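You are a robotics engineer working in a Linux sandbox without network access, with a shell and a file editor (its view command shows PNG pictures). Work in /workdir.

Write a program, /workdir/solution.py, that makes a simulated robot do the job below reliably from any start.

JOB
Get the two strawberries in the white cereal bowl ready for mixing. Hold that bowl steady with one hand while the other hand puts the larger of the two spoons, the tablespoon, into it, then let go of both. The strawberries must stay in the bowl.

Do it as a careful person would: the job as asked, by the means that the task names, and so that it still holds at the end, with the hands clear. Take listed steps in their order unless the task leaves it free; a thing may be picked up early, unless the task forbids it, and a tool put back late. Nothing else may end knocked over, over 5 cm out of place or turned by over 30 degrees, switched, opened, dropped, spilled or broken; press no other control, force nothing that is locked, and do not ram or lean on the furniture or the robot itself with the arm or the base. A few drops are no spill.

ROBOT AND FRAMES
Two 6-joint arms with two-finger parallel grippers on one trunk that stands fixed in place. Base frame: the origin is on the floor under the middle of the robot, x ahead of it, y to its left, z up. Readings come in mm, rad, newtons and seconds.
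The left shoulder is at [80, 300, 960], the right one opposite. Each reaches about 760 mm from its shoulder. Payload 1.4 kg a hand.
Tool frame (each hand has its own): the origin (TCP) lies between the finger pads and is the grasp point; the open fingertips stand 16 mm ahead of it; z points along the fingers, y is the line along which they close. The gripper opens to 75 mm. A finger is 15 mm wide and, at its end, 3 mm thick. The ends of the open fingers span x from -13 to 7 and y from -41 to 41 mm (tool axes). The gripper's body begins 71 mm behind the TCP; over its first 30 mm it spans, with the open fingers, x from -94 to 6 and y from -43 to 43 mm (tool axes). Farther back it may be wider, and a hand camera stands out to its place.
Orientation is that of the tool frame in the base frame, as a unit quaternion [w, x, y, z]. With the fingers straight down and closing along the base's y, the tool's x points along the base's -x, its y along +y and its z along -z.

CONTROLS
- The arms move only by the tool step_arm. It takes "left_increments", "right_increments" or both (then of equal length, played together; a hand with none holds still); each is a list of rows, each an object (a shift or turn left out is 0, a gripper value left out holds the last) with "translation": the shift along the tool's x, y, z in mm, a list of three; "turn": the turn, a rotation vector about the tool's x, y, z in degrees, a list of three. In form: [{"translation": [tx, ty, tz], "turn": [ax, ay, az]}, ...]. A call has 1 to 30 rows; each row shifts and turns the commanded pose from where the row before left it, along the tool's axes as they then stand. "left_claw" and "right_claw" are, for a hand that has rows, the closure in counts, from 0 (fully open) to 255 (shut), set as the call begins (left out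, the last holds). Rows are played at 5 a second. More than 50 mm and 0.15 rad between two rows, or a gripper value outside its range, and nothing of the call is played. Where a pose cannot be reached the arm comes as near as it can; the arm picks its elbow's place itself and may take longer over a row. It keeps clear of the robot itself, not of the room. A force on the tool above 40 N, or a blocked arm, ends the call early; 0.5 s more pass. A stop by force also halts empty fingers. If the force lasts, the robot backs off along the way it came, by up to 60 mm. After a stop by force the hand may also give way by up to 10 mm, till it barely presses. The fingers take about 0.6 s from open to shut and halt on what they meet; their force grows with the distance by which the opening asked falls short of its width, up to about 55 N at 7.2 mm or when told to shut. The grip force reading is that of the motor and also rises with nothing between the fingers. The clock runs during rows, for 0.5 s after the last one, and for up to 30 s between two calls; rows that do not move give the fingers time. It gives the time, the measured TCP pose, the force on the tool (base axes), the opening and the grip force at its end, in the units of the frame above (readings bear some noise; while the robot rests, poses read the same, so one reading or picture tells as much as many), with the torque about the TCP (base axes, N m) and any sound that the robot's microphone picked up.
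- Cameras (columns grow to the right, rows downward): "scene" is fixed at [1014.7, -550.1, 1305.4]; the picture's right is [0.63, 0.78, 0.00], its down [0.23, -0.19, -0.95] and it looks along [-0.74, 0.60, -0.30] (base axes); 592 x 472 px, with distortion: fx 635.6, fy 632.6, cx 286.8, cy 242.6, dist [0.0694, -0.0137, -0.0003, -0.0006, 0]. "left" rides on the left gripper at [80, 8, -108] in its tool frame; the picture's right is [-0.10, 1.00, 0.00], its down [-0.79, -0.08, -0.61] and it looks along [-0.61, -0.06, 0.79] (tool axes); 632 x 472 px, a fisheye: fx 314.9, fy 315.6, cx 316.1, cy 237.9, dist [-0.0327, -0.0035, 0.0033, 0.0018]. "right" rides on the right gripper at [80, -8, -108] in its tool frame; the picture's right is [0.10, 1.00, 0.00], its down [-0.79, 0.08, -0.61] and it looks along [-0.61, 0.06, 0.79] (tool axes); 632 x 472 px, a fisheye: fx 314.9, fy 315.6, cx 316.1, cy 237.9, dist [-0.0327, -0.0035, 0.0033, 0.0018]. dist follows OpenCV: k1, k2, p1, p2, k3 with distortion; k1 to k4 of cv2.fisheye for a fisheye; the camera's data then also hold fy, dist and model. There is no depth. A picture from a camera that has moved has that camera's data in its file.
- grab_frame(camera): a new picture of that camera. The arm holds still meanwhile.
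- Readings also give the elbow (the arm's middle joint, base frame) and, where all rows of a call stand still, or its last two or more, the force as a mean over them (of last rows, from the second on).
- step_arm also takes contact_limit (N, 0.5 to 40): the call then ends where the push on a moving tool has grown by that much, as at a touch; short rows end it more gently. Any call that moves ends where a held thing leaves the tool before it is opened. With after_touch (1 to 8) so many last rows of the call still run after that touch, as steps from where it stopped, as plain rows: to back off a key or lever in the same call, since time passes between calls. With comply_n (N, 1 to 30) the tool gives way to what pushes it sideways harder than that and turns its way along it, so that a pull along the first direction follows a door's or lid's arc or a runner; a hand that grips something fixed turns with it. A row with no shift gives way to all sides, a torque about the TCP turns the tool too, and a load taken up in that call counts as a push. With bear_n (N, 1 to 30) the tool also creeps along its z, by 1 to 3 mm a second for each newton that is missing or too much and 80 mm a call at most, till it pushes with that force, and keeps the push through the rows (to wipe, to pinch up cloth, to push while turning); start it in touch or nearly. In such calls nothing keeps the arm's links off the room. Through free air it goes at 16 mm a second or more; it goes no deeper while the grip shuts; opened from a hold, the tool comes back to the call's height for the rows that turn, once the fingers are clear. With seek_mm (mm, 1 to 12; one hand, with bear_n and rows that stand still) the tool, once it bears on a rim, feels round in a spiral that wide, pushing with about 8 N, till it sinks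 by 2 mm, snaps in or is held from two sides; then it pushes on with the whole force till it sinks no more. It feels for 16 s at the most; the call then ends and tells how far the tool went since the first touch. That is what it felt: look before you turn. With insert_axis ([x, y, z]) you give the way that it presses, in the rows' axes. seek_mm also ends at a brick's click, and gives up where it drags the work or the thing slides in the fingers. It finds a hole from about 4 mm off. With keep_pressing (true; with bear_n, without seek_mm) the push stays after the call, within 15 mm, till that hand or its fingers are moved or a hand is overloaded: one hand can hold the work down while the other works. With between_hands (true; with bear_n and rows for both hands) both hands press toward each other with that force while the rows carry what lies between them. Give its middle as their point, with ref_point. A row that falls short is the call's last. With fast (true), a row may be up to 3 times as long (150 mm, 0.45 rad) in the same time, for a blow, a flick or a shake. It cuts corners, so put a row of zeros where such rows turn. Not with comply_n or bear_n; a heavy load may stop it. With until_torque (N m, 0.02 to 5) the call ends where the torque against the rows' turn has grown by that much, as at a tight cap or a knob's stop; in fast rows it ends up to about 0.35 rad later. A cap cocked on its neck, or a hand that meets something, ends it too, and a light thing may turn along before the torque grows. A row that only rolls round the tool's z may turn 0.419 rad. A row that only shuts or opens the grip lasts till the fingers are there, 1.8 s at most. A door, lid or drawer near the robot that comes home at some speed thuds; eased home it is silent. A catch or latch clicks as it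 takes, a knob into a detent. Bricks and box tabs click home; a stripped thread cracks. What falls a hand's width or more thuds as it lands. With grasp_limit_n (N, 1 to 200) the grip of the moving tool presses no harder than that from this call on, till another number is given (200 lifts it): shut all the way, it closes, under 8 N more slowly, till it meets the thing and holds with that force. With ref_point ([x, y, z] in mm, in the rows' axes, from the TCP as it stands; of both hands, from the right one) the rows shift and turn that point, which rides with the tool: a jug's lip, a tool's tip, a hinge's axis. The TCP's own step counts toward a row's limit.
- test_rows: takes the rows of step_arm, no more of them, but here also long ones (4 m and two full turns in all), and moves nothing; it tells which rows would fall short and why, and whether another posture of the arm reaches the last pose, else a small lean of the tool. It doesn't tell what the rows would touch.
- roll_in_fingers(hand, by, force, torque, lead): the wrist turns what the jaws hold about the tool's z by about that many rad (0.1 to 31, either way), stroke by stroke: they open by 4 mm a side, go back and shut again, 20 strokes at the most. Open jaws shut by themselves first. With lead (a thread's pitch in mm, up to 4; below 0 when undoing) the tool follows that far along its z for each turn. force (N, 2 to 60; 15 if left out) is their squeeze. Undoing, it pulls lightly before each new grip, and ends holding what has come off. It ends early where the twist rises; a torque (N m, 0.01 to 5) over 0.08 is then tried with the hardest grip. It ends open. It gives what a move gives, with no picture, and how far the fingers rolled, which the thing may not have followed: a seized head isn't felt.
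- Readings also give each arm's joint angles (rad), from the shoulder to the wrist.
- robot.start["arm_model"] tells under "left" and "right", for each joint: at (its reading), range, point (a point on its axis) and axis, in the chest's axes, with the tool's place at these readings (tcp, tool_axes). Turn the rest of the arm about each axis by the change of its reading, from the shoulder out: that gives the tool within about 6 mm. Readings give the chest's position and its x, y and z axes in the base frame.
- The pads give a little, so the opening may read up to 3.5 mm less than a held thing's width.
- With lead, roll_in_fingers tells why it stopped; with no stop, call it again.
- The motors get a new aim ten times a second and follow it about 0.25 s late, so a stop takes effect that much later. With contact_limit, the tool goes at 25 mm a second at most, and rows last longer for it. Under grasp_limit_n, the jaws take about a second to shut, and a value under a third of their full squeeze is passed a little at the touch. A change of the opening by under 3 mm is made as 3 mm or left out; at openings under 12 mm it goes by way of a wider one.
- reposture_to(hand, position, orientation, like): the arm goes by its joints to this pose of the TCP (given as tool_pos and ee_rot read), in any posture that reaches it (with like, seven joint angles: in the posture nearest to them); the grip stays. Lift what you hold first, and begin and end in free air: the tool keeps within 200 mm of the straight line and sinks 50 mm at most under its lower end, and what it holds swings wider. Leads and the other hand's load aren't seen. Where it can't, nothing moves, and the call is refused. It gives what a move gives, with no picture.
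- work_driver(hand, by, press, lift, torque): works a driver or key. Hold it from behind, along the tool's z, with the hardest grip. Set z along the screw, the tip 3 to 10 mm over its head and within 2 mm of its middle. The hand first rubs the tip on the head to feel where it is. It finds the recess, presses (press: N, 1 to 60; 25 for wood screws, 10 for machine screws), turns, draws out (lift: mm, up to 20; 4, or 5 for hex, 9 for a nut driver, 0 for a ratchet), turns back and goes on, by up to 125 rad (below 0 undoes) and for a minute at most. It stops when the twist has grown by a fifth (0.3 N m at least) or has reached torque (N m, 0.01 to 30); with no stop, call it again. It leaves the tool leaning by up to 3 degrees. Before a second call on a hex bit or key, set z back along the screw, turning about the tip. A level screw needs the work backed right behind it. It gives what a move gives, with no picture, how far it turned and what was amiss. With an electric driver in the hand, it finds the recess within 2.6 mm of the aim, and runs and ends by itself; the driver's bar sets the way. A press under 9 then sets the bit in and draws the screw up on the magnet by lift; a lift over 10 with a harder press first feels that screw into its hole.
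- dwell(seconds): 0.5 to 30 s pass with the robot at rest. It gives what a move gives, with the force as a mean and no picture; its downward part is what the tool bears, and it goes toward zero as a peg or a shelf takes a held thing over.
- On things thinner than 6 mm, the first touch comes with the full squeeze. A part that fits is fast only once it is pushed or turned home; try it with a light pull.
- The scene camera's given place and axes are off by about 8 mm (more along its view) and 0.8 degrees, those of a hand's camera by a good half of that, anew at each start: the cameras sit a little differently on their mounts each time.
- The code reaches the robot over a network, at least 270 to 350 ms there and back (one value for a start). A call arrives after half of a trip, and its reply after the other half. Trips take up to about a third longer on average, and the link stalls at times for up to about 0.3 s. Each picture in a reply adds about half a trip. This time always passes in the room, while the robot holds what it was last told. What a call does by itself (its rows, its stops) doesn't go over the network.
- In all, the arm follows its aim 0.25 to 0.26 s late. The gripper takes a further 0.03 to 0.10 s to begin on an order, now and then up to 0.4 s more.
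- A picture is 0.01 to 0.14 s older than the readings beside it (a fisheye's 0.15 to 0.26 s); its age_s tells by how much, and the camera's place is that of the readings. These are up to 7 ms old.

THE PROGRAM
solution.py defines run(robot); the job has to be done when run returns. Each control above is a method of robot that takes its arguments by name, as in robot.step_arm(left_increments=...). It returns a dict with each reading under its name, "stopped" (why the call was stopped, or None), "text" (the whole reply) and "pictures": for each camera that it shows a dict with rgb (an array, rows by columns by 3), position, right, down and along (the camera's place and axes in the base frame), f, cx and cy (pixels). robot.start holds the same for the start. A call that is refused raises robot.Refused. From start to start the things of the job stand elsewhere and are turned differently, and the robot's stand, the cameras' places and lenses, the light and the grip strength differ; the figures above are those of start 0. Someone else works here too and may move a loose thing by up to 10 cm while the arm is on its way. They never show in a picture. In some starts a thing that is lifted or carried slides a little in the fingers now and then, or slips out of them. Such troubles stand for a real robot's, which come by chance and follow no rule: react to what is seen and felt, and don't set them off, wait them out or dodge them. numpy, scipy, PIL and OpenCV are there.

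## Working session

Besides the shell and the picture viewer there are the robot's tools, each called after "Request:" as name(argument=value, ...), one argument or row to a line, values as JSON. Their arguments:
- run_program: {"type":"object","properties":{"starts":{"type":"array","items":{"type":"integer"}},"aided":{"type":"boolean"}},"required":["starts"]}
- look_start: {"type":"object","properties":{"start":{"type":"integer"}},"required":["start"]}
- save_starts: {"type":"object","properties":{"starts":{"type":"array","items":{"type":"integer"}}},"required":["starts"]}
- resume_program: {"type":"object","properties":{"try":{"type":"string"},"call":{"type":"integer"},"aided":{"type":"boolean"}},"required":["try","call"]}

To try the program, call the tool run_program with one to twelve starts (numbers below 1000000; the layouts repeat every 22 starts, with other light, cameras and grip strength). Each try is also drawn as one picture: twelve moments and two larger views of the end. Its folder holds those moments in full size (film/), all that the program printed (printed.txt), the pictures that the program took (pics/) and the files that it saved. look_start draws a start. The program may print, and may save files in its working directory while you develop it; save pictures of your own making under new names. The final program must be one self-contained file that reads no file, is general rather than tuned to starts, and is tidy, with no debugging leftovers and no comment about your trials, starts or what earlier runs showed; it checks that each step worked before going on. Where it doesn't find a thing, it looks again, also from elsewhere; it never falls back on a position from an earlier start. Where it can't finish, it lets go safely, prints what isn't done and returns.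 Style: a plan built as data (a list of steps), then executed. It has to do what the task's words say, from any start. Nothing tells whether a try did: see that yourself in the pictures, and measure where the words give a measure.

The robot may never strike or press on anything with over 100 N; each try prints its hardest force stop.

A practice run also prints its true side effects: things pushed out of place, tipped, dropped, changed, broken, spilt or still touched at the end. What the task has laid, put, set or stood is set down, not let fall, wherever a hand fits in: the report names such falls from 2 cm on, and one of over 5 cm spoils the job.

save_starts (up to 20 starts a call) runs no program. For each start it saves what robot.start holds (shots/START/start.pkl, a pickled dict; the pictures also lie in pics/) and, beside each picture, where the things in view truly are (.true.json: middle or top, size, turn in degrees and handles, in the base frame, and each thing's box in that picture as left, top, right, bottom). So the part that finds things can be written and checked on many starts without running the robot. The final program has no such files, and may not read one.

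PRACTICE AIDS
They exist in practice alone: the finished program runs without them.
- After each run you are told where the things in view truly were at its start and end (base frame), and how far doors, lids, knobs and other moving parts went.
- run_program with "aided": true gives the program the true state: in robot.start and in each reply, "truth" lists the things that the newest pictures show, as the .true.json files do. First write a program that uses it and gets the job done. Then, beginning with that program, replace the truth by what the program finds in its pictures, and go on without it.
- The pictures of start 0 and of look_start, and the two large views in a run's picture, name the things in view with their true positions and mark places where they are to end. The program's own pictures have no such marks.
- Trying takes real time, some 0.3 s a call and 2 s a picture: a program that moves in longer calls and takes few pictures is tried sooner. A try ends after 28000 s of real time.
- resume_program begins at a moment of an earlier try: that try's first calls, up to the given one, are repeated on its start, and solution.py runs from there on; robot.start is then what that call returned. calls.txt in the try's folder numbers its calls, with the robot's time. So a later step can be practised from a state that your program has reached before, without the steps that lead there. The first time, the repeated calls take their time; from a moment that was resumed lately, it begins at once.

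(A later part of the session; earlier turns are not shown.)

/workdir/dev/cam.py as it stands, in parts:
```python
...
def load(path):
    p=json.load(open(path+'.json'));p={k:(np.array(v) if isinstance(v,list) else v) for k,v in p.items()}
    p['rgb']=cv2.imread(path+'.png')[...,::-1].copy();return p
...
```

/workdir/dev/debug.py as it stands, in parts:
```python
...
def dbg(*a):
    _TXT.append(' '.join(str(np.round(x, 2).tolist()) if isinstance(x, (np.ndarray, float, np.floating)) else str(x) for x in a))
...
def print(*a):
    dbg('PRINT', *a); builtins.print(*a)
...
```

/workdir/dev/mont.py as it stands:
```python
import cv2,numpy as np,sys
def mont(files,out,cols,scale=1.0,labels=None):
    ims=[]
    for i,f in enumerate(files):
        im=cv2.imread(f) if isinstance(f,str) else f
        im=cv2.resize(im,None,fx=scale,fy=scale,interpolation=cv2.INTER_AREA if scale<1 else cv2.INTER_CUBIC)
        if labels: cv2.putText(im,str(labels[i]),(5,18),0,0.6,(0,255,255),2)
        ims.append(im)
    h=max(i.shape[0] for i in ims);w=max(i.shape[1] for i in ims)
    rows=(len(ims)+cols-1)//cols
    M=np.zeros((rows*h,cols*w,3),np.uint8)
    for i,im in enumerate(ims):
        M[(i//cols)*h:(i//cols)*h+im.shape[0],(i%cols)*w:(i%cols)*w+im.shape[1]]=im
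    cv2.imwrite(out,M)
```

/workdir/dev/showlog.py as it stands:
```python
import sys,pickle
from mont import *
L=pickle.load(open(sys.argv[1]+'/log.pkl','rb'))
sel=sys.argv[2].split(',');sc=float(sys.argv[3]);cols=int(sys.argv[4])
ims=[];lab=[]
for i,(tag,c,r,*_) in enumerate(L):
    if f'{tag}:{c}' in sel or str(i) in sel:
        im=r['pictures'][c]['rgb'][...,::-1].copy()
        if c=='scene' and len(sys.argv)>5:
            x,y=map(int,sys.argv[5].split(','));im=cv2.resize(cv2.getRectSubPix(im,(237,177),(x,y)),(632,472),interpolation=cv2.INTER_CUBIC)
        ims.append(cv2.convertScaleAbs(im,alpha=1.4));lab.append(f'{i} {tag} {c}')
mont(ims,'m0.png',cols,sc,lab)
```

```bash
cd /workdir/runs && cat > /workdir/dev/v.sh <<'E'
# v.sh run from to : compact log
sed -e ':a;N;$!ba;s/\n     lag/ lag/g' /workdir/runs/$1/dbg.txt | sed -e "s/{'left_claw'/{/;s/{'right_claw'/{/;s/'grasp_limit_n'//;s/\.0\b//g;s/, /,/g;s/<lay_spoon_handy//;s/<bring_spoon//;s/look<//;s/move<//;s/<execute//;s/<take_spoon//" | sed -n "${2:-1},${3:-999}p" | cut -c1-200
E
bash /workdir/dev/v.sh 009_start88 1 135
```

```text
  c1 t2 l n7 [397.6,297.1,999.2] F [-4.8,-0.5,-1.9] w 75   rise<find_bowl  lag [-1.3,-0.8,-0.8]
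  c2 t4 r n7 [397.2,-298.7,998.8] F [-6.7,0.4,-4.2] w 75   rise<find_bowl  lag [-0.9,0.6,-1.2]
  c3 pic 0 scene scene<bowl_hints<find_bowl | spoon [513,151,910] y-126 t4 |  bowl [600,-100,934] y-90 t0
scene bowl [612.44,-102.37,900] 0.68
  c4 t8 r n10 [526.9,-134,1064.3] F [-7.3,-3,-4] w 75  {: 0} travel<point_at<locate  lag [-4.53,-2.64,1.43]
  c5 pic 1 right locate<find_bowl | spoon [513,151,910] y-126 t4 |  bowl [600,-100,934] y-90 t0
mount right [-0.69,-4.02,8.84] 0.49
see_bowl [603.39,-99.73,904.88] 0.65 792.26
  c6 t12 l n10 [458.1,168.6,1073.1] F [-5.2,3,-5.9] w 75  {: 0} travel<find_counter_edge  lag [4.71,-1.4,3.1]
  c7 pic 2 left find_counter_edge | spoon [513,151,910] y-126 t4 |  bowl [600,-100,934] y-90 t0
mount left [-5.5,-1.08,-0.83] 0.5
edge 441.39
hold (-135,25,0)
ways [(63,-57,20),(66,-62,20),(69,-62,20),(72,-62,20),(60,-57,17),(54,-52,14),(57,-57,14)]
  c8 pic 3 scene scene<spoon_hints<locate<find_spoon | spoon [513,151,910] y-126 t4 |  bowl [600,-100,934] y-90 t0
scene spoon [508.35,132.44,900] -65.18 0.34
  c9 t17 l n5 [461.3,152.7,1039] F [3.7,-0.1,1.6] w 75  {: 0} travel<point_at<locate  lag [1.01,2.31,-1.95]
  c10 pic 4 left locate<find_spoon | spoon [513,151,910] y-126 t4 |  bowl [600,-100,934] y-90 t0
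see_spoon [525.93,139.14,897.96] -127.92 0.52
shift (-22,5,10,0) -40 87.92 0.3
  c11 t24 l n20 [538.8,154.8,966.7] F [3.4,-1.8,1.3] w 75   travel  lag [-0.87,-1.18,0.24]
  c12 pic 5 left sight_spoon | spoon [513,151,910] y-126 t4 |  bowl [600,-100,934] y-90 t0
sight_spoon [1.76,-11.45,0] 0.07 z 3.37 0.55 True
  c13 t27 l n3 [529,158.4,935.1] F [7.1,-2,1.6] w 40  {: 119} take_spoon  lag [-0.56,-3.23,-6.36]
  c14 pic 6 left sight_spoon | spoon [513,151,910] y-126 t4 |  bowl [600,-100,934] y-90 t0
sight_spoon [3.55,-1.35,0] -0.39 z 0.95 0.44 True
  c15 t29 l n2 [525.8,159.8,930.7] F [5.6,-3,1.9] w 28.1  {: 160} steer  lag [-1.06,-3.08,-6.12]
  c16 t31 l n4 [526.3,159.6,923.4] F [6.9,-3.5,5] w 28.1   steer  lag [-1.07,-3.13,3.81]
  c17 t32 l n3 [526.2,159.6,923.1] F [6.2,-2.8,6.3] w 28.1   feel_down  lag [-1.17,-3.13,8.51]
touch [-0.68,1.1,-6.51] [-0.11,-0.05,6.64]
  c18 t34 l n3 [526,159.7,923.5] F [2.5,-2.4,2.7] w 28.1   ease_up  lag [-1.37,-3.03,1.91]
  c19 t35 l n2 [525.5,159.9,923.4] F [-4.6,-0.3,-1.4] w 28.1   ease_up  lag [-1.87,-2.83,-1.19]
  c20 t36 l n2 [525.8,160,926.3] F [-4.5,0.8,-1.6] w 28.1   ease_up  lag [-1.57,-2.73,-1.29]
  c21 t39 l n8 [525.9,160.1,926.4] F [-4.1,-0.3,0] w 9  {: 255,: 200} fingers  lag [-1.47,-2.63,-1.19]
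  c22 pic 7 left take_spoon | spoon [513,151,910] y-127 t7 |  bowl [600,-100,934] y-90 t0
  c23 t41 l n4 [540.2,168.8,941.4] F [1.8,-0.3,1.7] w 9   carry  lag [0.28,-3.42,0.94]
  c24 pic 8 left carry | spoon [528,158,925] y-124 t7 |  bowl [600,-100,934] y-90 t0
  c25 t45 l n17 [518.4,244.5,942.3] F [-5.6,1.7,-2] w 9   carry  lag [-0.46,-0.28,1.84]
  c26 pic 9 left carry | spoon [530,236,927] y-40 t7 |  bowl [600,-100,934] y-90 t0
  c27 t48 l n5 [518.7,244.5,923.7] F [6.9,-1,4.3] w 9   execute  lag [-0.16,-0.28,3.24]
  c28 t49 l n3 [518.8,244.8,923.4] F [7.7,-1.6,5.3] w 9   feel_down  lag [-0.06,0.02,7.94]
  c29 t51 l n4 [519.4,244.4,922.2] F [4.2,-0.9,4.4] w 45.8  {: 99,: 200} fingers<release_spoon  lag [0.54,-0.38,6.74]
  c30 t53 l n7 [512.5,242.5,972.1] F [-0.4,0.6,-0.7] w 46   release_spoon  lag [0.76,0.78,2.4]
  c31 t55 l n2 [519.4,242.6,977.6] F [-6.4,1.9,-4.5] w 46   rise<release_spoon  lag [7.66,0.88,-2.4]
  c32 t57 l n8 [484.8,236.2,1036.2] F [5.1,-1.9,2.8] w 75  {: 0} travel<point_at<locate  lag [0.16,-1.51,-4.75]
  c33 pic 10 left locate<find_spoon | spoon [530,236,910] y-40 t4 |  bowl [600,-100,934] y-90 t0
see_spoon [536.03,233.57,909.07] -41.39 0.52
  c34 t63 r n14 [526.1,-142.4,1017.4] F [1.1,0.3,-0.4] w 75   travel<hold_bowl  lag [0.91,-0.33,-3.58]
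  c35 pic 11 right sight_bowl<hold_bowl | spoon [530,236,910] y-40 t4 |  bowl [600,-100,934] y-90 t0
sight_bowl [605.11,-99.95,904.56] [-0.68,-2.13,0] 0.64 rim [602.59,-99.14,972.5]
  c36 t66 r n5 [535.7,-144.4,997.3] F [7,2.6,3] w 40  {: 119} steer<hold_bowl  lag [-1.07,1.41,-1.68]
  c37 pic 12 right sight_bowl<hold_bowl | spoon [530,236,910] y-40 t4 |  bowl [600,-100,934] y-90 t0
sight_bowl [605,-101.25,904.63] [-0.77,-2.09,-0] 0.6 rim [602.52,-100.34,972.58]
  c38 t69 r n6 [548.4,-151.8,986.2] F [0.1,0.2,1.8] w 40   steer<hold_bowl  lag [-0.74,0.57,7.94]
  c39 t70 r n4 [550.8,-151.1,971.1] F [-5.4,-1.7,-0.6] w 40   steer<hold_bowl  lag [-0.39,1.27,6.78]
at rim [0.8,0.44,0.05]
  c40 t75 r n8 [551.8,-149.6,968.9] F [-1,0.5,0.5] w 5.1  {: 255,: 10} fingers<hold_bowl  lag [0.61,2.77,4.58]
  c41 pic 13 right sight_bowl<hold_bowl | spoon [530,236,910] y-40 t4 |  bowl [601,-101,935] y-91 t1
sight_bowl [607.03,-101.21,905.3] [-0.44,-0.6,-0.01] 0.62 rim [606.32,-100.68,973.29]
way (63,-57,20)
  c42 t79 l n11 [496,265.2,971.8] F [8,-0.8,2.6] w 75   travel  lag [-0.83,-2.91,-5.21]
  c43 pic 14 left sight_spoon | spoon [530,236,910] y-40 t4 |  bowl [601,-101,935] y-91 t1
sight_spoon [0.36,0.84,0] -1.18 z -1.41 0.5 True
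  c44 t84 l n14 [498.7,267.1,934.5] F [3.4,-0.2,-1.3] w 39.8  {: 119} take_spoon  lag [1.04,-1.4,-3.11]
  c45 pic 15 left sight_spoon | spoon [530,236,910] y-40 t4 |  bowl [601,-101,935] y-91 t1
sight_spoon [-2.37,-3.77,0] 0.34 z 5.23 0.07 False
PRINT Could not bring the tablespoon over the bowl: the tablespoon is no longer where it lay.
  c46 t86 l n4 [498.5,267.2,934.6] F [2.5,0.4,-0.6] w 46  {: 99,: 200} fingers<release_spoon<let_go_safely  lag [0.84,-1.3,-3.01]
  c47 t88 l n6 [472,291.4,964.8] F [1.2,-1.2,-1.4] w 46   release_spoon<let_go_safely  lag [0.59,-1.21,-5.97]
  c48 t90 l n3 [471.4,292.3,1002.1] F [0.5,-0.3,-2.1] w 46   rise<release_spoon  lag [-0.01,-0.31,-7.9]
  c49 t92 r n4 [551.4,-150.8,969] F [-1.3,-0.6,0.3] w 45.3  {: 99,: 200} fingers<release_bowl<let_go_safely  lag [0.21,1.57,4.68]
  c50 t94 r n7 [527.2,-144.6,997.6] F [0.6,-0.1,-2.7] w 45.3   release_bowl<let_go_safely  lag [-0.25,-0.56,-9.93]
  c51 t95 r n2 [527.3,-143.7,1005.1] F [-1.3,-1.3,-1.8] w 45.3   rise<release_bowl  lag [-0.15,0.34,-4.9]
  c52 pic 16 scene scene<bowl_hints<find_bowl | spoon [530,236,910] y-40 t4 |  bowl [601,-101,934] y-91 t0
scene bowl [613.2,-103.8,900] 0.64
  c53 t100 r n14 [531.5,-133.5,1058.5] F [0.4,-0.9,-0.6] w 75  {: 0} travel<point_at<locate  lag [-0.62,-0.93,-4.37]
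  c54 pic 17 right locate<find_bowl | spoon [530,236,910] y-40 t4 |  bowl [601,-101,934] y-91 t0
see_bowl [603.77,-101.36,905.13] 0.64 824.26
hold (-135,25,0)
ways [(63,-57,20),(66,-62,20),(69,-62,20),(72,-62,20),(60,-57,17),(57,-57,14)]
  c55 t105 l n19 [483.2,240.6,1043.5] F [-5.8,1.3,-3.5] w 75  {: 0} travel<point_at<locate  lag [-1.95,0.16,2.55]
  c56 pic 18 left locate<find_spoon | spoon [530,236,910] y-40 t4 |  bowl [601,-101,934] y-91 t0
see_spoon [536.38,232.58,907.14] -41.93 0.5
  c57 t111 r n14 [525.6,-144.8,1017.1] F [8.9,3,4.3] w 75   travel<hold_bowl  lag [0.03,-1.1,-3.88]
  c58 pic 19 right sight_bowl<hold_bowl | spoon [530,236,910] y-40 t4 |  bowl [601,-101,934] y-91 t0
sight_bowl [605.53,-100.64,904.68] [-0.6,-2.18,0] 0.64 rim [602.95,-99.93,972.63]
  c59 t114 r n5 [537.5,-145.2,996.5] F [4.4,1.7,1.8] w 40  {: 119} steer<hold_bowl  lag [-0.5,0.66,-2.78]
  c60 pic 20 right sight_bowl<hold_bowl | spoon [530,236,910] y-40 t4 |  bowl [601,-101,934] y-91 t0
sight_bowl [605.74,-101.73,904.85] [-0.68,-2.22,-0] 0.6 rim [603.11,-100.93,972.8]
  c61 t116 r n5 [548.4,-150.1,987.9] F [0.7,-0.5,2.1] w 40   steer<hold_bowl  lag [-0.76,2.13,8.53]
  c62 t118 r n4 [551.2,-152.7,969.5] F [0.7,0.3,1] w 40   steer<hold_bowl  lag [-0.6,1.82,5.76]
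at rim [0.92,-0.78,1.52]
  c63 t123 r n8 [553.2,-152.4,968.1] F [-5.1,-1.1,0.7] w 5.8  {: 255,: 10} fingers<hold_bowl  lag [1.4,2.12,4.36]
  c64 pic 21 right sight_bowl<hold_bowl | spoon [530,236,910] y-40 t4 |  bowl [600,-102,934] y-92 t0
sight_bowl [607.13,-101.82,904.64] [-0.19,-1.13,0] 0.64 rim [605.79,-101.6,972.63]
way (63,-57,20)
  c65 t126 l n11 [496.8,266.7,971.5] F [7.9,-0.4,2.7] w 75   travel  lag [-0.55,-0.94,-5.51]
  c66 pic 22 left sight_spoon | spoon [530,236,910] y-40 t4 |  bowl [600,-102,934] y-92 t0
sight_spoon [-0.71,0.58,0] -0.58 z -1.22 0.5 True
  c67 t131 l n14 [498.3,267,934.6] F [3.5,0.2,-0.4] w 39.8  {: 119} take_spoon  lag [1.09,-1.54,-3.01]
  c68 pic 23 left sight_spoon | spoon [530,236,910] y-40 t4 |  bowl [601,-102,934] y-92 t1
sight_spoon [-1.88,-3.38,0] -0.4 z 5.43 0.07 False
PRINT Could not bring the tablespoon over the bowl: the tablespoon is no longer where it lay.
  c69 t134 l n4 [498.2,267,934.5] F [3,0.3,-0.4] w 46  {: 99,: 200} fingers<release_spoon<let_go_safely  lag [0.99,-1.54,-3.11]
  c70 t136 l n6 [470.5,291.2,967.4] F [3.2,-0.4,-1.3] w 46   release_spoon<let_go_safely  lag [-0.44,-1.43,-3.37]
  c71 t138 l n3 [468.8,292,1003.7] F [0.7,-1.6,-1.9] w 46   rise<release_spoon  lag [-2.14,-0.63,-6.3]
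  c72 t140 r n4 [552.6,-150.9,968.6] F [2,0.8,1.2] w 45.5  {: 99,: 200} fingers<release_bowl<let_go_safely  lag [0.8,3.62,4.86]
  c73 t142 r n6 [529,-147.3,997.3] F [1,-0.5,-1.4] w 45.5   release_bowl<let_go_safely  lag [1.04,-1.03,-9.61]
  c74 t143 r n2 [528.5,-146.6,1002.5] F [-0.7,-1.3,-2.5] w 45.5   rise<release_bowl  lag [0.54,-0.33,-7.5]
  c75 pic 24 scene scene<bowl_hints<find_bowl | spoon [530,236,910] y-40 t4 |  bowl [600,-102,934] y-93 t0
scene bowl [612.71,-104.56,900] 0.63
  c76 t147 r n14 [530.9,-134.6,1057] F [0.6,0.7,-1.3] w 74.5  {: 0} travel<point_at<locate  lag [-0.7,-1.35,-5.87]
  c77 pic 25 right locate<find_bowl | spoon [530,236,910] y-40 t4 |  bowl [600,-102,934] y-93 t0
see_bowl [603.88,-102.24,905.1] 0.66 807.16
hold (-135,20,0)
ways [(63,-57,20),(66,-62,20),(60,-47,20),(69,-62,20),(72,-62,20),(57,-57,14)]
  c78 t153 l n19 [483,241.1,1043.5] F [-5.5,1.7,-3.3] w 75  {: 0} travel<point_at<locate  lag [-1.73,0.6,2.55]
  c79 pic 26 left locate<find_spoon | spoon [530,236,910] y-40 t4 |  bowl [600,-102,934] y-93 t0
see_spoon [536.24,232.77,907.35] -41.7 0.48
  c80 t159 r n14 [529.2,-146.3,1019.7] F [0.2,0.8,0.1] w 74.5   travel<hold_bowl  lag [0.41,2.01,-3.24]
  c81 pic 27 right sight_bowl<hold_bowl | spoon [530,236,910] y-40 t4 |  bowl [600,-102,934] y-93 t0
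sight_bowl [606.95,-104.41,903.66] [-0.75,-2.45,0] 0.57 rim [604.04,-103.52,971.59]
  c82 t162 r n5 [539.8,-151.7,992.7] F [12.2,4.2,3.3] w 39.6  {: 119} steer<hold_bowl  lag [-0.2,2.54,-5.71]
  c83 pic 28 right sight_bowl<hold_bowl | spoon [530,236,910] y-40 t4 |  bowl [600,-102,934] y-93 t0
sight_bowl [606.78,-103.69,904.19] [-0.5,-2.35,0] 0.57 rim [603.99,-103.1,972.13]
  c84 t165 r n5 [547.2,-155.5,987.2] F [-4.7,-1.3,-1.7] w 39.6   steer<hold_bowl  lag [-2.84,1.17,5.65]
  c85 t166 r n4 [554.3,-154.4,973.7] F [-0.6,1,0.6] w 39.6   steer<hold_bowl  lag [-0.52,1.4,8]
at rim [-2.07,2.31,-2.14]
  c86 t171 r n8 [556.2,-151.8,969.9] F [-4.7,-0.2,0.5] w 4.4  {: 255,: 10} fingers<hold_bowl  lag [1.38,4,4.2]
  c87 pic 29 right sight_bowl<hold_bowl | spoon [530,236,910] y-40 t4 |  bowl [605,-104,935] y-99 t2
sight_bowl [609.96,-104.77,905.5] [-0.24,0.83,-0] 0.63 rim [610.95,-104.48,973.49]
way (63,-57,20)
  c88 t175 l n11 [496.1,266.7,973.7] F [11.7,-0.5,4] w 75   travel  lag [-1.1,-0.86,-3.31]
  c89 pic 30 left sight_spoon | spoon [530,236,910] y-40 t4 |  bowl [605,-104,935] y-99 t2
sight_spoon [-0.24,1.07,0] -1.02 z -1.07 0.5 True
```

```bash
cd /workdir/dev && bash v.sh 009_start89 8 75 | grep -v "ease_up\|steer" | cut -c1-170; python showlog.py ../runs/009_start88 14,15 1 2
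```

```text
see_bowl [503.18,-150.51,901.33] 0.67 872.65
  c6 t12 l n9 [350.6,171,1069.9] F [-1.2,1.8,-2.2] w 75.1  {: 0} travel<find_counter_edge  lag [-2.58,1,-0.1]
  c7 pic 2 left find_counter_edge | spoon [532,95,910] y-137 t4 |  bowl [500,-150,934] y-90 t0
mount left [-5.95,3.68,11.52] 0.51
edge 341.18
hold (-135,0,0)
ways [(51,-57,20),(54,-62,20),(57,-62,20),(60,-62,20),(48,-57,17),(63,-62,20),(66,-62,20),(69,-62,20),(45,-57,14),(72,-62,20)]
  c8 pic 3 scene scene<spoon_hints<locate<find_spoon | spoon [532,95,910] y-137 t4 |  bowl [500,-150,934] y-90 t0
scene spoon [524.2,75.15,900] -138.05 0.5
  c9 t18 l n7 [465.5,104.8,1038.4] F [-6.4,2.2,-3.8] w 75.1  {: 0} travel<point_at<locate  lag [-1.65,2.02,2.45]
  c10 pic 4 left locate<find_spoon | spoon [532,95,910] y-137 t4 |  bowl [500,-150,934] y-90 t0
see_spoon [540.95,98.33,903.42] -137.84 0.49
shift (-8,-5,10,0) -40 97.84 0.3
  c11 t25 l n20 [544.7,103.1,960.5] F [5.8,-3.4,2.2] w 75.1   travel  lag [-1.84,0.56,-5.96]
  c12 pic 5 left sight_spoon | spoon [516,149,910] y-132 t3 |  bowl [500,-150,934] y-90 t0
sight_spoon [0.19,7.43,0] 1.27 z -1.11 -0.01 True
PRINT Could not lay the tablespoon handy: the tablespoon is no longer where it lay.
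  c13 t27 l n2 [545.2,102.9,986.4] F [-5,1.9,-1.5] w 75.1   rise<release_spoon  lag [-1.34,0.36,6.4]
  c14 pic 6 scene scene<bowl_hints<find_bowl | spoon [516,149,910] y-132 t4 |  bowl [500,-150,934] y-90 t0
scene bowl [490.08,-165.67,900] 0.76
  c15 t29 r n2 [427.5,-186.1,1076.6] F [-1.5,-0.3,-0.6] w 75.1  {: 0} travel<point_at<locate  lag [-2.07,-1.52,0.65]
  c16 pic 7 right locate<find_bowl | spoon [516,149,910] y-132 t4 |  bowl [500,-150,934] y-90 t0
see_bowl [503.64,-151.33,902.03] 0.66 862
hold (-135,0,0)
ways [(51,-57,20),(54,-62,20),(57,-62,20),(60,-62,20),(48,-57,17),(63,-62,20),(66,-62,20),(69,-62,20),(45,-57,14),(72,-62,20)]
  c17 t35 l n19 [481.2,122.4,1032.2] F [4.9,-3.1,2.9] w 75.1  {: 0} travel<point_at<locate  lag [-0.57,0.15,-3.75]
  c18 pic 8 left locate<find_spoon | spoon [516,149,910] y-132 t4 |  bowl [500,-150,934] y-90 t0
see_spoon [524.22,151.57,900.96] -134.95 0.41
  c19 t39 l n3 [474.4,169,1039.3] F [-1.1,0.1,-0.7] w 75.1  {: 0} travel<point_at<locate  lag [-0.75,2,-1.65]
  c20 pic 9 left locate<find_spoon | spoon [516,149,910] y-132 t4 |  bowl [500,-150,934] y-90 t0
see_spoon [524.64,150.87,894.36] -135.31 0.49
shift (8,0,5,0) -40 95.31 0.3
  c21 t47 l n21 [518,145.5,968.6] F [0.4,-0.1,1] w 75.1   travel  lag [-0.89,0.8,2.6]
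  c22 pic 10 left sight_spoon | spoon [516,149,910] y-132 t4 |  bowl [500,-150,934] y-90 t0
sight_spoon [6.49,-0.12,0] 1.97 z -2.98 0.51 True
  c23 t50 l n3 [513.8,143,935.3] F [5.3,-1.5,1.2] w 40  {: 119} take_spoon  lag [-0.41,2.77,-5.7]
  c24 pic 11 left sight_spoon | spoon [516,149,910] y-132 t4 |  bowl [500,-150,934] y-90 t0
sight_spoon [7.33,1.78,0] -0.44 z -3.11 0.41 True
  c27 t55 l n3 [510.5,133.5,922.1] F [7.1,-3,6.2] w 28.1   feel_down  lag [-1.14,2.12,8.6]
touch [-0.1,0.68,-6.06] [0.03,-0.18,6.1]
  c30 t61 l n8 [517.9,130.9,935.4] F [0.1,-0.1,2.9] w 3  {: 255,: 200} fingers  lag [6.26,-0.48,11.9]
  c31 pic 12 left take_spoon | spoon [512,145,925] y-126 t85 |  bowl [500,-150,934] y-90 t0
  c32 t63 l n4 [508.2,151.6,934.2] F [3.8,-1.7,0] w 3   carry  lag [0.07,-1.45,-5.8]
  c33 pic 13 left carry | spoon [500,163,923] y-126 t88 |  bowl [500,-150,934] y-90 t0
  c34 t68 l n20 [440.7,215.7,940.9] F [-5.3,0.6,-1.8] w 3   carry  lag [-0.85,0.57,0.9]
  c35 pic 14 left carry | spoon [431,211,933] y-34 t93 |  bowl [500,-150,934] y-90 t0
  c36 t71 l n5 [441.9,216.7,930.6] F [2.8,-0.8,6.7] w 3   execute  lag [0.35,1.57,10.6]
  c37 t72 l n3 [441.4,217.5,927.9] F [2.9,-1.7,6.7] w 3   feel_down  lag [-0.15,2.37,12.9]
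  c38 t74 l n3 [440.8,218.4,925] F [2.9,-0.2,6.7] w 3   feel_down  lag [-0.75,3.27,15]
  c39 t75 l n3 [441,218.6,924.5] F [5.2,-1.9,11.3] w 3   feel_down  lag [-0.55,3.47,19.5]
  c40 t77 l n4 [446.1,222.8,919.6] F [4.3,0.3,7.4] w 45.6  {: 99,: 200} fingers<release_spoon  lag [4.55,7.67,14.6]
  c41 t79 l n7 [439.4,216.1,961.8] F [-4.3,2.3,-1.3] w 45.6   release_spoon  lag [0.09,3.64,1.95]
  c42 t81 l n3 [438.6,216.5,980.3] F [-6.5,2.6,-2.6] w 45.6   rise<release_spoon  lag [-0.71,4.04,0.3]
  c43 t83 l n8 [398.4,229.5,1042] F [3.9,-1.3,3] w 74.8  {: 0} travel<point_at<locate  lag [1.18,1.41,-2.89]
  c44 pic 15 left locate<find_spoon | spoon [447,241,911] y-39 t167 |  bowl [500,-150,934] y-90 t0
see_spoon [444.9,252.1,894.9] -39.9 0.26
  c45 pic 16 scene scene<spoon_hints<locate<find_spoon | spoon [447,241,911] y-39 t167 |  bowl [500,-150,934] y-90 t0
scene spoon [453.17,201.65,900] -42.04 0.28
  c46 t90 l n2 [415,215.2,1045.8] F [1.2,-0.2,1.4] w 74.8  {: 0} travel<point_at<locate  lag [-0.51,4.13,0.91]
  c47 pic 17 left locate<find_spoon | spoon [447,241,911] y-39 t167 |  bowl [500,-150,934] y-90 t0
see_spoon [450.09,248.81,891.62] -40.08 0.28
  c48 t94 l n3 [412.8,185.8,1045.8] F [-3.7,2.6,-3.9] w 74.8  {: 0} travel<point_at<locate  lag [-1.54,3.56,0.91]
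  c49 pic 18 left locate<find_spoon | spoon [447,241,911] y-39 t167 |  bowl [500,-150,934] y-90 t0
see_spoon [457.51,247.15,887.85] -40.71 0.3
```

View /workdir/dev/m0.png

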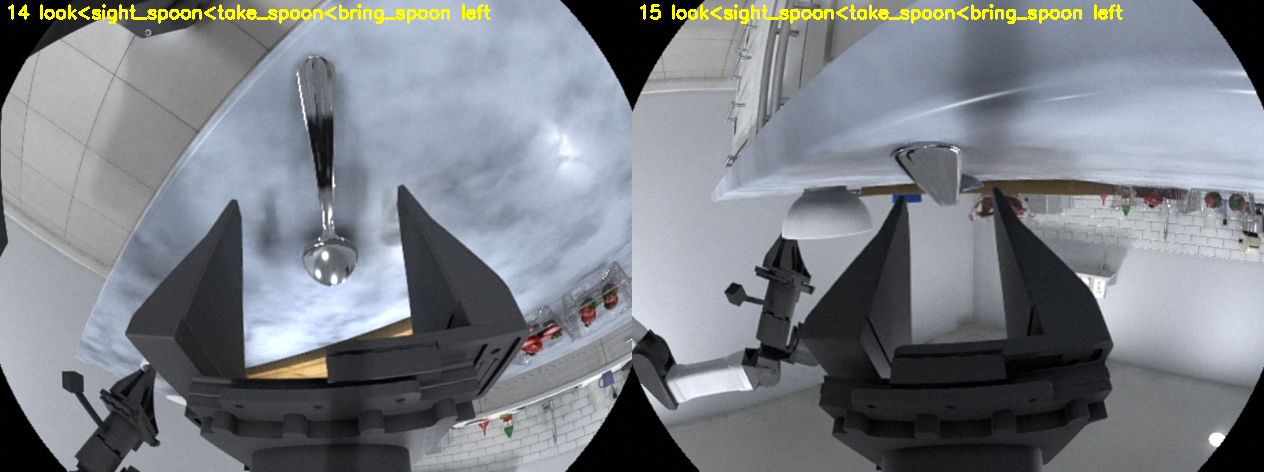

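```bash
cd /workdir/dev && for r in 90 92 102; do echo == $r; bash v.sh 009_start$r | grep -B12 -A1 "fell short" | cut -c1-150; done; grep -h "fingers<take" -A2 ../runs/009_*/dbg.txt | grep -v lag | grep -v '^--' | paste - - | sed -E 's/.* w ([0-9.]+) .*take_spoon<([a-z_]+).*\| spoon (.*) \|.*/\1 \2 \3/'; grep -H "^shift" ../runs/009_*/dbg.txt
```

```text
== 90
  c74 t134 l n4 [455,-10.8,994.7] F [1.9,0.1,1.1] w 12.9   lay_spoon_in  lag [-3.99,5.63,-3.64]
  c75 t136 l n3 [455.6,-11.2,990.6] F [9,-6.7,3.6] w 12.9   feel_down<lay_spoon_in  lag [-3.39,5.23,-2.74]
  c76 t137 l n3 [455.1,-12.7,985.6] F [6.1,-3.2,3.4] w 12.9   feel_down<lay_spoon_in  lag [-3.89,3.73,-2.74]
  c77 t138 l n3 [455.5,-13.5,983.9] F [6.3,-4.2,3.9] w 12.9   feel_down<lay_spoon_in  lag [-3.49,2.93,0.56]
  c78 pic 26 right sight_carried<lay_spoon_in | spoon [476,-44,958] y-60 t16 |  bowl [500,-100,934] y-91 t0
sight_carried [473.16,-46.44,949.25] [-5.52,0.56,-5.33] [-0,-1.69,1.73] 0.16
  c79 pic 27 scene scene<lay_spoon_in | spoon [476,-44,958] y-60 t16 |  bowl [500,-100,934] y-91 t0
  c80 t142 l n4 [454.9,-11.4,978.6] F [3.8,-3.1,1.1] w 46.1  {: 99,: 200} fingers<release_spoon  lag [-4.09,5.03,-4.74]
  c81 t144 l n7 [444.7,4.3,1039.1] F [-6.9,4.1,-4] w 46.1   release_spoon  lag [-7.56,8.16,3.39]
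  c82 t146 r n4 [446.8,-143.3,973.6] F [2.6,1.2,0.1] w 45.4  {: 99,: 200} fingers<release_bowl  lag [-0.24,-0.33,-1.36]
  c83 t148 r n7 [436,-148.5,1015.2] F [-0.3,0.9,-1.7] w 45.4   release_bowl  lag [0.23,1.81,-7.92]
  c84 t152 l n14 [383.8,315.3,1016.5] F [0.2,-1.2,0.3] w 75  {: 0} travel<point_at<clear_view 
PRINT Could not move the left hand aside: the left arm stopped: it fell short.
  c85 pic 28 scene scene<bowl_hints<find_bowl | spoon [475,-44,958] y-64 t16 |  bowl [500,-100,934] y-91 t0
== 92
  c61 t110 l n3 [468.9,-25.7,1001] F [1.6,-0.9,0.5] w 12.9   lay_spoon_in  lag [-8.62,8.95,1.91]
  c62 t111 l n3 [472,-28.6,990.8] F [6.4,-4.4,1.1] w 12.9   feel_down<lay_spoon_in  lag [-5.52,6.05,-3.29]
  c63 t113 l n3 [470.5,-29.1,988.3] F [4.8,-3.9,2.9] w 12.9   feel_down<lay_spoon_in  lag [-7.02,5.55,-0.79]
  c64 t114 l n3 [469.2,-29,986.8] F [3.8,-3.6,3.8] w 12.9   feel_down<lay_spoon_in  lag [-8.32,5.65,2.71]
  c65 pic 21 right sight_carried<lay_spoon_in | spoon [483,-57,957] y-63 t16 |  bowl [504,-100,934] y-94 t1
sight_carried [482.7,-55.27,955.87] [-14.9,0.78,-5.71] [-0,0.64,0.21] 0.35
  c66 pic 22 scene scene<lay_spoon_in | spoon [483,-57,957] y-63 t16 |  bowl [504,-100,934] y-94 t1
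  c67 t117 l n4 [468.9,-28.8,986.8] F [-4.2,2.2,-2.1] w 45.9  {: 99,: 200} fingers<release_spoon  lag [-8.62,5.85,2.71]
  c68 t119 l n7 [462.9,-17.6,1022.7] F [-3,0.7,-0.6] w 45.9   release_spoon  lag [-7.48,1.57,-12.57]
  c69 t121 r n4 [456.6,-150,974.8] F [0.4,0,0.2] w 45.2  {: 99,: 200} fingers<release_bowl  lag [-0.86,1.48,4.44]
  c70 t123 r n7 [447.1,-157.7,1013.8] F [-4,0.1,-4.7] w 45.2   release_bowl  lag [-1.55,2.11,-5.07]
  c71 t127 l n15 [386.9,302.1,1009.1] F [4.3,0.4,2.4] w 74.9  {: 0} travel<point_at<clear_view 
PRINT Could not move the left hand aside: the left arm stopped: it fell short.
  c72 t128 l n2 [386.4,302.3,1009] F [2.6,0,0.1] w 74.9   rise<release_spoon  lag [-0.5,0.2,-1]
== 102
  c61 pic 20 right sight_carried<lay_spoon_in | spoon [483,-101,1004] y-61 t4 |  bowl [505,-153,935] y-97 t1
sight_carried [487.53,-102.37,997.4] [-1.07,4.02,1.13] [-0,-1.19,1.03] 0.37
  c62 t116 l n10 [462,-68,1006.2] F [-1.7,2.5,-1.1] w 13.5   lay_spoon_in  lag [-2.95,4.04,0.62]
  c63 pic 21 right sight_carried<lay_spoon_in | spoon [484,-108,985] y-61 t15 |  bowl [505,-153,935] y-97 t1
sight_carried [485.35,-105.69,981.89] [-2.99,3.44,3.21] [-0,-0.48,1.33] 0.4
  c64 t119 l n4 [462,-67.6,983.6] F [3.3,-3,0.1] w 13.5   lay_spoon_in  lag [-3.81,4.2,-4.2]
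  c65 t120 l n3 [463.4,-68.5,982.8] F [-5.3,4.6,-1.6] w 13.5   feel_down<lay_spoon_in  lag [-2.41,3.3,-0]
  c66 pic 22 right sight_carried<lay_spoon_in | spoon [485,-108,961] y-62 t17 |  bowl [505,-153,935] y-97 t1
sight_carried [482.57,-103.73,959.62] [-6.79,1.43,5.18] [0,-1.04,1.1] 0.44
  c67 pic 23 scene scene<lay_spoon_in | spoon [485,-108,961] y-62 t17 |  bowl [505,-153,935] y-97 t1
  c68 t123 l n4 [464.7,-70.1,985.4] F [-0.8,2.9,-0.7] w 45.5  {: 99,: 200} fingers<release_spoon  lag [-1.11,1.7,2.6]
  c69 t125 l n7 [459.4,-64.1,1001] F [-1.1,1.2,1.3] w 45.5   release_spoon 
PRINT Could not let go of the tablespoon: the left arm stopped: it fell short.
  c70 t126 r n4 [453.4,-199.3,972.1] F [0.4,-0.6,0.2] w 45.2  {: 99,: 200} fingers<release_bowl<let_go_safely  lag [0.8,1.68,0.01]
8.8 lay_spoon_handy [488.0, 68.0, 911.0] y172.0 t1
13.5 bring_spoon [408.0, 222.0, 910.0] y62.0 t4
8.6 lay_spoon_handy [552.0, 121.0, 911.0] y101.0 t3
7.7 lay_spoon_handy [494.0, 220.0, 910.0] y90.0 t4
0.0 bring_spoon [542.0, 154.0, 910.0] y24.0 t4
13.4 bring_spoon [541.0, 155.0, 911.0] y29.0 t8
9.0 lay_spoon_handy [513.0, 151.0, 910.0] y-127.0 t7
12.4 bring_spoon [532.0, 238.0, 910.0] y-43.0 t3
3.0 lay_spoon_handy [512.0, 145.0, 925.0] y-126.0 t85
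7.7 lay_spoon_handy [442.0, 146.0, 910.0] y-133.0 t1
12.9 bring_spoon [440.0, 240.0, 910.0] y-37.0 t4
6.9 lay_spoon_handy [521.0, 74.0, 911.0] y38.0 t8
13.0 bring_spoon [471.0, 236.0, 911.0] y-10.0 t5
7.5 lay_spoon_handy [473.0, 105.0, 910.0] y-136.0 t2
12.3 bring_spoon [423.0, 235.0, 910.0] y-15.0 t4
8.6 lay_spoon_handy [431.0, 180.0, 910.0] y170.0 t5
14.5 bring_spoon [409.0, 210.0, 911.0] y46.0 t4
7.3 lay_spoon_handy [378.0, 148.0, 911.0] y78.0 t9
13.6 bring_spoon [407.0, 216.0, 910.0] y-8.0 t4
../runs/009_start102/dbg.txt:shift (-8.0, -20, 0, 180) 60 -110.55 0
../runs/009_start107/dbg.txt:shift (-8.0, -20, 0, 0) 90 -10.68 0
../runs/009_start107/dbg.txt:shift (-8.0, 15, -5, 0) 30 -59.07 0.3
../runs/009_start88/dbg.txt:shift (-22, 5, 10, 0) -40 87.92 0.3
../runs/009_start89/dbg.txt:shift (-8.0, -5, 10, 0) -40 97.84 0.3
../runs/009_start89/dbg.txt:shift (8, 0, 5, 0) -40 95.31 0.3
../runs/009_start90/dbg.txt:shift (-8.0, 0, 5, 180) 50 -177.29 0
../runs/009_start90/dbg.txt:shift (-8.0, 0, 0, 0) -40 96.93 0.3
../runs/009_start92/dbg.txt:shift (-8.0, 25, -10, 0) -10 -50.44 0
../runs/009_start95/dbg.txt:shift (-8.0, 0, 5, 0) -10 120.61 0
../runs/009_start97/dbg.txt:shift (-8.0, -5, 0, 180) 50 -124.26 0
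../runs/009_start99/dbg.txt:shift (-8.0, 0, 0, 0) -10 -86.97 0
```

```bash
cd /workdir/runs && ls 009_start102 && sed -n 68,71p 009_start102/calls.txt | cut -c1-600; bash ../dev/v.sh 009_start102 | grep -A14 "fell short" | cut -c1-150;  bash ../dev/v.sh 009_start92 | grep -A22 "fell short" | cut -c1-150; python -c "
import pickle,numpy as np
d=pickle.load(open('/workdir/shots/0/start.pkl','rb'))
for k,v in d['arm_model']['left'].items(): print(k,np.round(v,2).tolist())"
```

```text
calls.txt
dbg.txt
film
film.png
log.pkl
pics
printed.txt
solution.py
68 123.3 s step_arm
69 124.7 s step_arm
70 126.5 s step_arm
71 128.5 s step_arm
PRINT Could not let go of the tablespoon: the left arm stopped: it fell short.
  c70 t126 r n4 [453.4,-199.3,972.1] F [0.4,-0.6,0.2] w 45.2  {: 99,: 200} fingers<release_bowl<let_go_safely  lag [0.8,1.68,0.01]
  c71 t128 r n6 [440.1,-208.7,1013.6] F [4.1,0.6,-0.5] w 45.2   release_bowl<let_go_safely  lag [-0.27,1.33,-6.12]
  c72 t132 l n15 [386.5,251.2,1044.1] F [3.7,-1.9,1.5] w 74.5  {: 0} travel<point_at<clear_view  lag [4.58,-3.35,-0.79]
  c73 t136 r n13 [448.8,-170.9,1078.7] F [-5.2,-1.3,-4.3] w 75  {: 0} travel<point_at<check_bowl  lag [-0.77,-0.06,2.75]
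  c74 pic 24 right check_bowl | spoon [487,-115,954] y-60 t19 |  bowl [505,-153,934] y-97 t0
check [511.11,-144.7,909.73] 0.57 504.61
in_bowl [489.04,-101.62,953.85] -60.5 [7.89,-9.81,37.52] 0.44
  c75 pic 25 scene scene<check_bowl | spoon [487,-115,954] y-60 t19 |  bowl [505,-153,934] y-97 t0
PRINT Done: the tablespoon is in the bowl with the strawberries.
PRINT Could not move the left hand aside: the left arm stopped: it fell short.
  c72 t128 l n2 [386.4,302.3,1009] F [2.6,0,0.1] w 74.9   rise<release_spoon  lag [-0.5,0.2,-1]
  c73 pic 23 scene scene<bowl_hints<find_bowl | spoon [485,-61,954] y-60 t20 |  bowl [504,-100,934] y-94 t0
scene bowl [537.43,-108.09,900] 0.65
  c74 t133 r n14 [468,-135.9,1065.9] F [3,1.8,2.9] w 75  {: 0} travel<point_at<locate  lag [0.15,0.16,-4]
  c75 pic 24 right locate<find_bowl | spoon [485,-61,954] y-60 t20 |  bowl [504,-100,934] y-94 t0
see_bowl [508.4,-93.71,910.59] 0.6 359.83
hold (-135,0,0)
ways [(45,-57,20),(48,-62,20),(51,-62,20),(42,-62,17),(54,-62,20),(57,-62,20),(60,-62,20),(63,-62,20),(66,-62,20),(39,-62,14),(69,-62,20),(72,-62,20)]
  c76 t136 l n5 [436.7,242.8,1048] F [-2.3,0.5,-1.2] w 74.9  {: 0} travel<point_at<locate  lag [-1.45,2.1,3.11]
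  c77 pic 25 left locate<find_spoon | spoon [485,-61,954] y-60 t20 |  bowl [504,-100,934] y-94 t0
see_spoon [357.37,81.81,901.35] -78.26 0.04
  c78 pic 26 scene scene<spoon_hints<locate<find_spoon | spoon [485,-61,954] y-60 t20 |  bowl [504,-100,934] y-94 t0
scene spoon [398.87,76.46,900] -97.97 0.23
  c79 t143 l n4 [422,185.3,1048.6] F [-5,2.1,-4] w 74.9  {: 0} travel<point_at<locate  lag [-2.5,3.35,3.71]
  c80 pic 27 left locate<find_spoon | spoon [485,-61,954] y-60 t20 |  bowl [504,-100,934] y-94 t0
see_spoon [525.85,299.49,898.76] 17.77 0.05
  c81 t148 l n7 [418.8,52.5,1044.6] F [-7.6,4.8,-5] w 74.9  {: 0} travel<point_at<locate  lag [-0.54,3.17,3.65]
  c82 pic 28 left locate<find_spoon | spoon [485,-61,954] y-60 t20 |  bowl [504,-100,934] y-94 t0
see_spoon [576.35,120.68,901.07] -35.98 0.04
  c83 t154 l n12 [418.4,320,1046.6] F [-7.5,-1.4,-5.1] w 74.9  {: 0} travel<point_at<locate  lag [-4.26,1.94,1.71]
  c84 pic 29 left locate<find_spoon | spoon [485,-61,954] y-60 t20 |  bowl [504,-100,934] y-94 t0
see_spoon [354.84,184.48,894.2] 78.09 0.05
at [-0.01, 0.46, 0.0, 1.62, 1.05, 1.56, -0.01]
range [[-2.58, 3.02], [-1.54, 2.06], [0.0, 0.0], [0.03, 3.05], [-1.54, 1.54], [0.03, 3.11], [-2.06, 2.06]]
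point [[60.0, 300.0, -40.9], [80.0, 300.1, 0.0], [80.0, 300.1, 0.0], [198.1, 300.7, 236.1], [440.8, 302.0, 167.3], [480.8, 302.2, 93.6], [441.5, 301.8, 58.0]]
axis [[0.0, 0.0, -1.0], [-0.01, 1.0, 0.0], [0.0, 0.0, 0.0], [-0.01, 1.0, 0.0], [-0.01, 1.0, 0.0], [1.0, 0.01, 0.01], [-0.01, 0.01, 1.0]]Traceback (most recent call last):
  File "<string>", line 4, in <module>
    for k,v in d['arm_model']['left'].items(): print(k,np.round(v,2).tolist())
                                                       ~~~~~~~~^^^^^
    return _wrapfunc(a, 'round', decimals=decimals, out=out)
    return _wrapit(obj, method, *args, **kwds)
    result = getattr(arr, method)(*args, **kwds)
numpy._core._exceptions._UFuncOutputCastingError: Cannot cast ufunc 'multiply' output from dtype('float64') to dtype('bool') with casting rule 'same_kind'
```

```bash
cd /workdir && cat > solution.py <<'E'
def run(robot):
    print(robot.start["text"][:2500])
    print({k: v for k, v in robot.start.items() if k not in ("text", "pictures", "arm_model", "truth")}.keys())
E
```

```text
(no output)
```

Request:
resume_program(
  try="009_start102",
  call=69,
)

```text
start 102: the program ran to its end; ended at 125 s after 0 calls; force stops 0; side effects: dessert bowl is still touched; picture: runs/010_start102/film.png
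truly, at the start (base frame, mm): tablespoon middle [488.0, 67.0, 910.0], turned 172.0 degrees; dessert bowl middle [500.0, -150.0, 934.0], turned -90.0 degrees; strawberry middle [482.0, -157.0, 921.0], turned -62.0 degrees; strawberry middle [516.0, -136.0, 921.0], turned -79.0 degrees; right island cupboard door middle [429.0, -229.0, 511.0], turned to 0.0 degrees (shut 0.0, open 108.0); left island cupboard door middle [429.0, 129.0, 511.0], turned to 0.0 degrees (shut 0.0, open 108.0)
truly, at the end (base frame, mm): tablespoon middle [485.0, -108.0, 956.0], turned -62.0 degrees; dessert bowl middle [505.0, -153.0, 935.0], turned -97.0 degrees; strawberry middle [490.0, -171.0, 923.0], turned -70.0 degrees; strawberry middle [521.0, -140.0, 921.0], turned -87.0 degrees; strawberry slice middle [772.0, -86.0, 964.0], turned -121.0 degrees; strawberry slice middle [804.0, -41.0, 959.0], turned -82.0 degrees; cutting board middle [800.0, -50.0, 909.0], turned -90.0 degrees; glass bowl middle [807.0, -46.0, 943.0], turned -90.0 degrees; strawberry slice middle [807.0, -18.0, 956.0], turned 110.0 degrees; strawberry slice middle [835.0, -48.0, 970.0], turned -155.0 degrees; strawberry slice middle [844.0, -34.0, 960.0], turned 86.0 degrees
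truly, parts that move: right island cupboard door turns from 0 (shut) to 108 (open) degrees: 0 at the start, 0 to 0 on the way, 0 at the end; left island cupboard door turns from 0 (shut) to 108 (open) degrees: 0 at the start, 0 to 0 on the way, 0 at the end; clamshell lid turns from 0 (shut) to 180 (open) degrees: 180 at the start, 180 to 180 on the way, 180 at the end; top cutlery unit drawer slides from 0 (shut) to 475 (open) mm: 0 at the start, 0 to 0 on the way, 0 at the end
time: 124.7
left_tool_pos: [459.5, -64.3, 1000.9]
left_ee_rot: [0.229, 0.505, 0.82, -0.142]
left_ft_force: [-1.5, 1.6, 1.3]
left_moment: [-0.06, -0.05, -0.04]
left_grip_width: 45.5
left_finger_force: 0.1
left_joint angles: [0.703, 1.009, 0.0, 0.26, 1.363, 1.367, -0.347]
left_elbow: [246.0, 141.9, 1101.1]
left hand out of reach, approached as far as the arm can: row 3 (row 3: the arm can't take that pose from this posture; short by 9.0 mm and 0.0 rad)
right_tool_pos: [453.3, -199.0, 972.2]
right_ee_rot: [0.078, 0.371, 0.915, 0.137]
right_ft_force: [1.4, -0.4, 0.6]
right_moment: [0.01, -0.05, 0.01]
right_grip_width: 5.3
right_finger_force: 11.5
right_joint angles: [0.099, 0.363, 0.0, 1.461, 1.047, 1.403, 0.894]
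right_elbow: [173.0, -289.0, 1207.0]
left joints allow a turn about the tool's z of: [1.745, 0.0]
chest position: [0.1, -0.1, 960.1]
chest axes: [[1.0, 0.0, 0.0], [0.0, 1.0, 0.0], [0.0, 0.0, 1.0]]
dict_keys(['stopped', 'time', 'left_tool_pos', 'left_ee_rot', 'left_ft_force', 'left_moment', 'left_grip_width', 'left_finger_force', 'left_joint angles', 'left_elbow', 'left hand out of reach, approached as far as the arm can', 'right_tool_pos', 'right_ee_rot', 'right_ft_force', 'right_moment', 'right_grip_width', 'right_finger_force', 'right_joint angles', 'right_elbow', "left joints allow a turn about the tool's z of", 'chest position', 'chest axes'])
```

Request:
resume_program(
  try="009_start92",
  call=71,
)

```text
start 92: the program ran to its end; ended at 127 s after 0 calls; force stops 0; side effects: none; picture: runs/011_start92/film.png
truly, at the start (base frame, mm): tablespoon middle [518.0, 73.0, 910.0], turned 39.0 degrees; dessert bowl middle [500.0, -100.0, 934.0], turned -90.0 degrees; strawberry middle [482.0, -107.0, 921.0], turned -62.0 degrees; strawberry middle [516.0, -86.0, 921.0], turned -79.0 degrees; right island cupboard door middle [429.0, -179.0, 511.0], turned to 0.0 degrees (shut 0.0, open 108.0); left island cupboard door middle [429.0, 179.0, 511.0], turned to 0.0 degrees (shut 0.0, open 108.0)
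truly, at the end (base frame, mm): tablespoon middle [485.0, -61.0, 954.0], turned -60.0 degrees; dessert bowl middle [504.0, -100.0, 934.0], turned -94.0 degrees; strawberry middle [487.0, -113.0, 921.0], turned -81.0 degrees; strawberry middle [519.0, -86.0, 921.0], turned -82.0 degrees; strawberry slice middle [772.0, -36.0, 964.0], turned -121.0 degrees; strawberry slice middle [777.0, 23.0, 956.0], turned 157.0 degrees; strawberry slice middle [804.0, 9.0, 959.0], turned -82.0 degrees; strawberry slice middle [816.0, -28.0, 955.0], turned -32.0 degrees; cutting board middle [800.0, 0.0, 909.0], turned -90.0 degrees; glass bowl middle [807.0, 4.0, 943.0], turned -90.0 degrees; strawberry slice middle [822.0, -5.0, 960.0], turned 126.0 degrees; strawberry slice middle [807.0, 32.0, 956.0], turned 110.0 degrees; strawberry slice middle [835.0, 2.0, 970.0], turned -155.0 degrees; strawberry slice middle [837.0, 19.0, 955.0], turned 4.0 degrees; top cutlery unit drawer middle [628.0, 582.0, 780.0], slid to 0.0 (shut 0.0, open 475.0); strawberry slice middle [844.0, 16.0, 960.0], turned 86.0 degrees
truly, parts that move: right island cupboard door turns from 0 (shut) to 108 (open) degrees: 0 at the start, 0 to 0 on the way, 0 at the end; left island cupboard door turns from 0 (shut) to 108 (open) degrees: 0 at the start, 0 to 0 on the way, 0 at the end; clamshell lid turns from 0 (shut) to 180 (open) degrees: 180 at the start, 180 to 180 on the way, 180 at the end; top cutlery unit drawer slides from 0 (shut) to 475 (open) mm: 0 at the start, 0 to 0 on the way, 0 at the end
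time: 127.2
left_tool_pos: [386.9, 302.2, 1009.0]
left_ee_rot: [0.144, -0.001, 0.989, -0.024]
left_ft_force: [4.0, -0.7, 1.6]
left_moment: [0.0, -0.03, -0.06]
left_grip_width: 74.9
left_finger_force: 0.1
left_joint angles: [-0.033, 0.117, 0.0, 1.578, 1.162, 1.513, -0.023]
left_elbow: [111.2, 301.9, 1221.8]
right_tool_pos: [447.4, -157.9, 1013.8]
right_ee_rot: [0.042, 0.38, 0.917, 0.112]
right_ft_force: [-0.7, 0.4, -1.6]
right_moment: [0.05, 0.0, 0.0]
right_grip_width: 45.2
right_finger_force: 0.0
right_joint angles: [0.208, 0.466, 0.0, 1.138, 1.34, 1.435, 1.007]
right_elbow: [196.1, -270.9, 1195.9]
left joints allow a turn about the tool's z of: [2.094, -2.094]
chest position: [-0.2, -0.1, 960.2]
chest axes: [[1.0, 0.0, 0.0], [0.0, 1.0, 0.0], [0.0, 0.0, 1.0]]
dict_keys(['stopped', 'time', 'left_tool_pos', 'left_ee_rot', 'left_ft_force', 'left_moment', 'left_grip_width', 'left_finger_force', 'left_joint angles', 'left_elbow', 'right_tool_pos', 'right_ee_rot', 'right_ft_force', 'right_moment', 'right_grip_width', 'right_finger_force', 'right_joint angles', 'right_elbow', "left joints allow a turn about the tool's z of", 'chest position', 'chest axes'])
```

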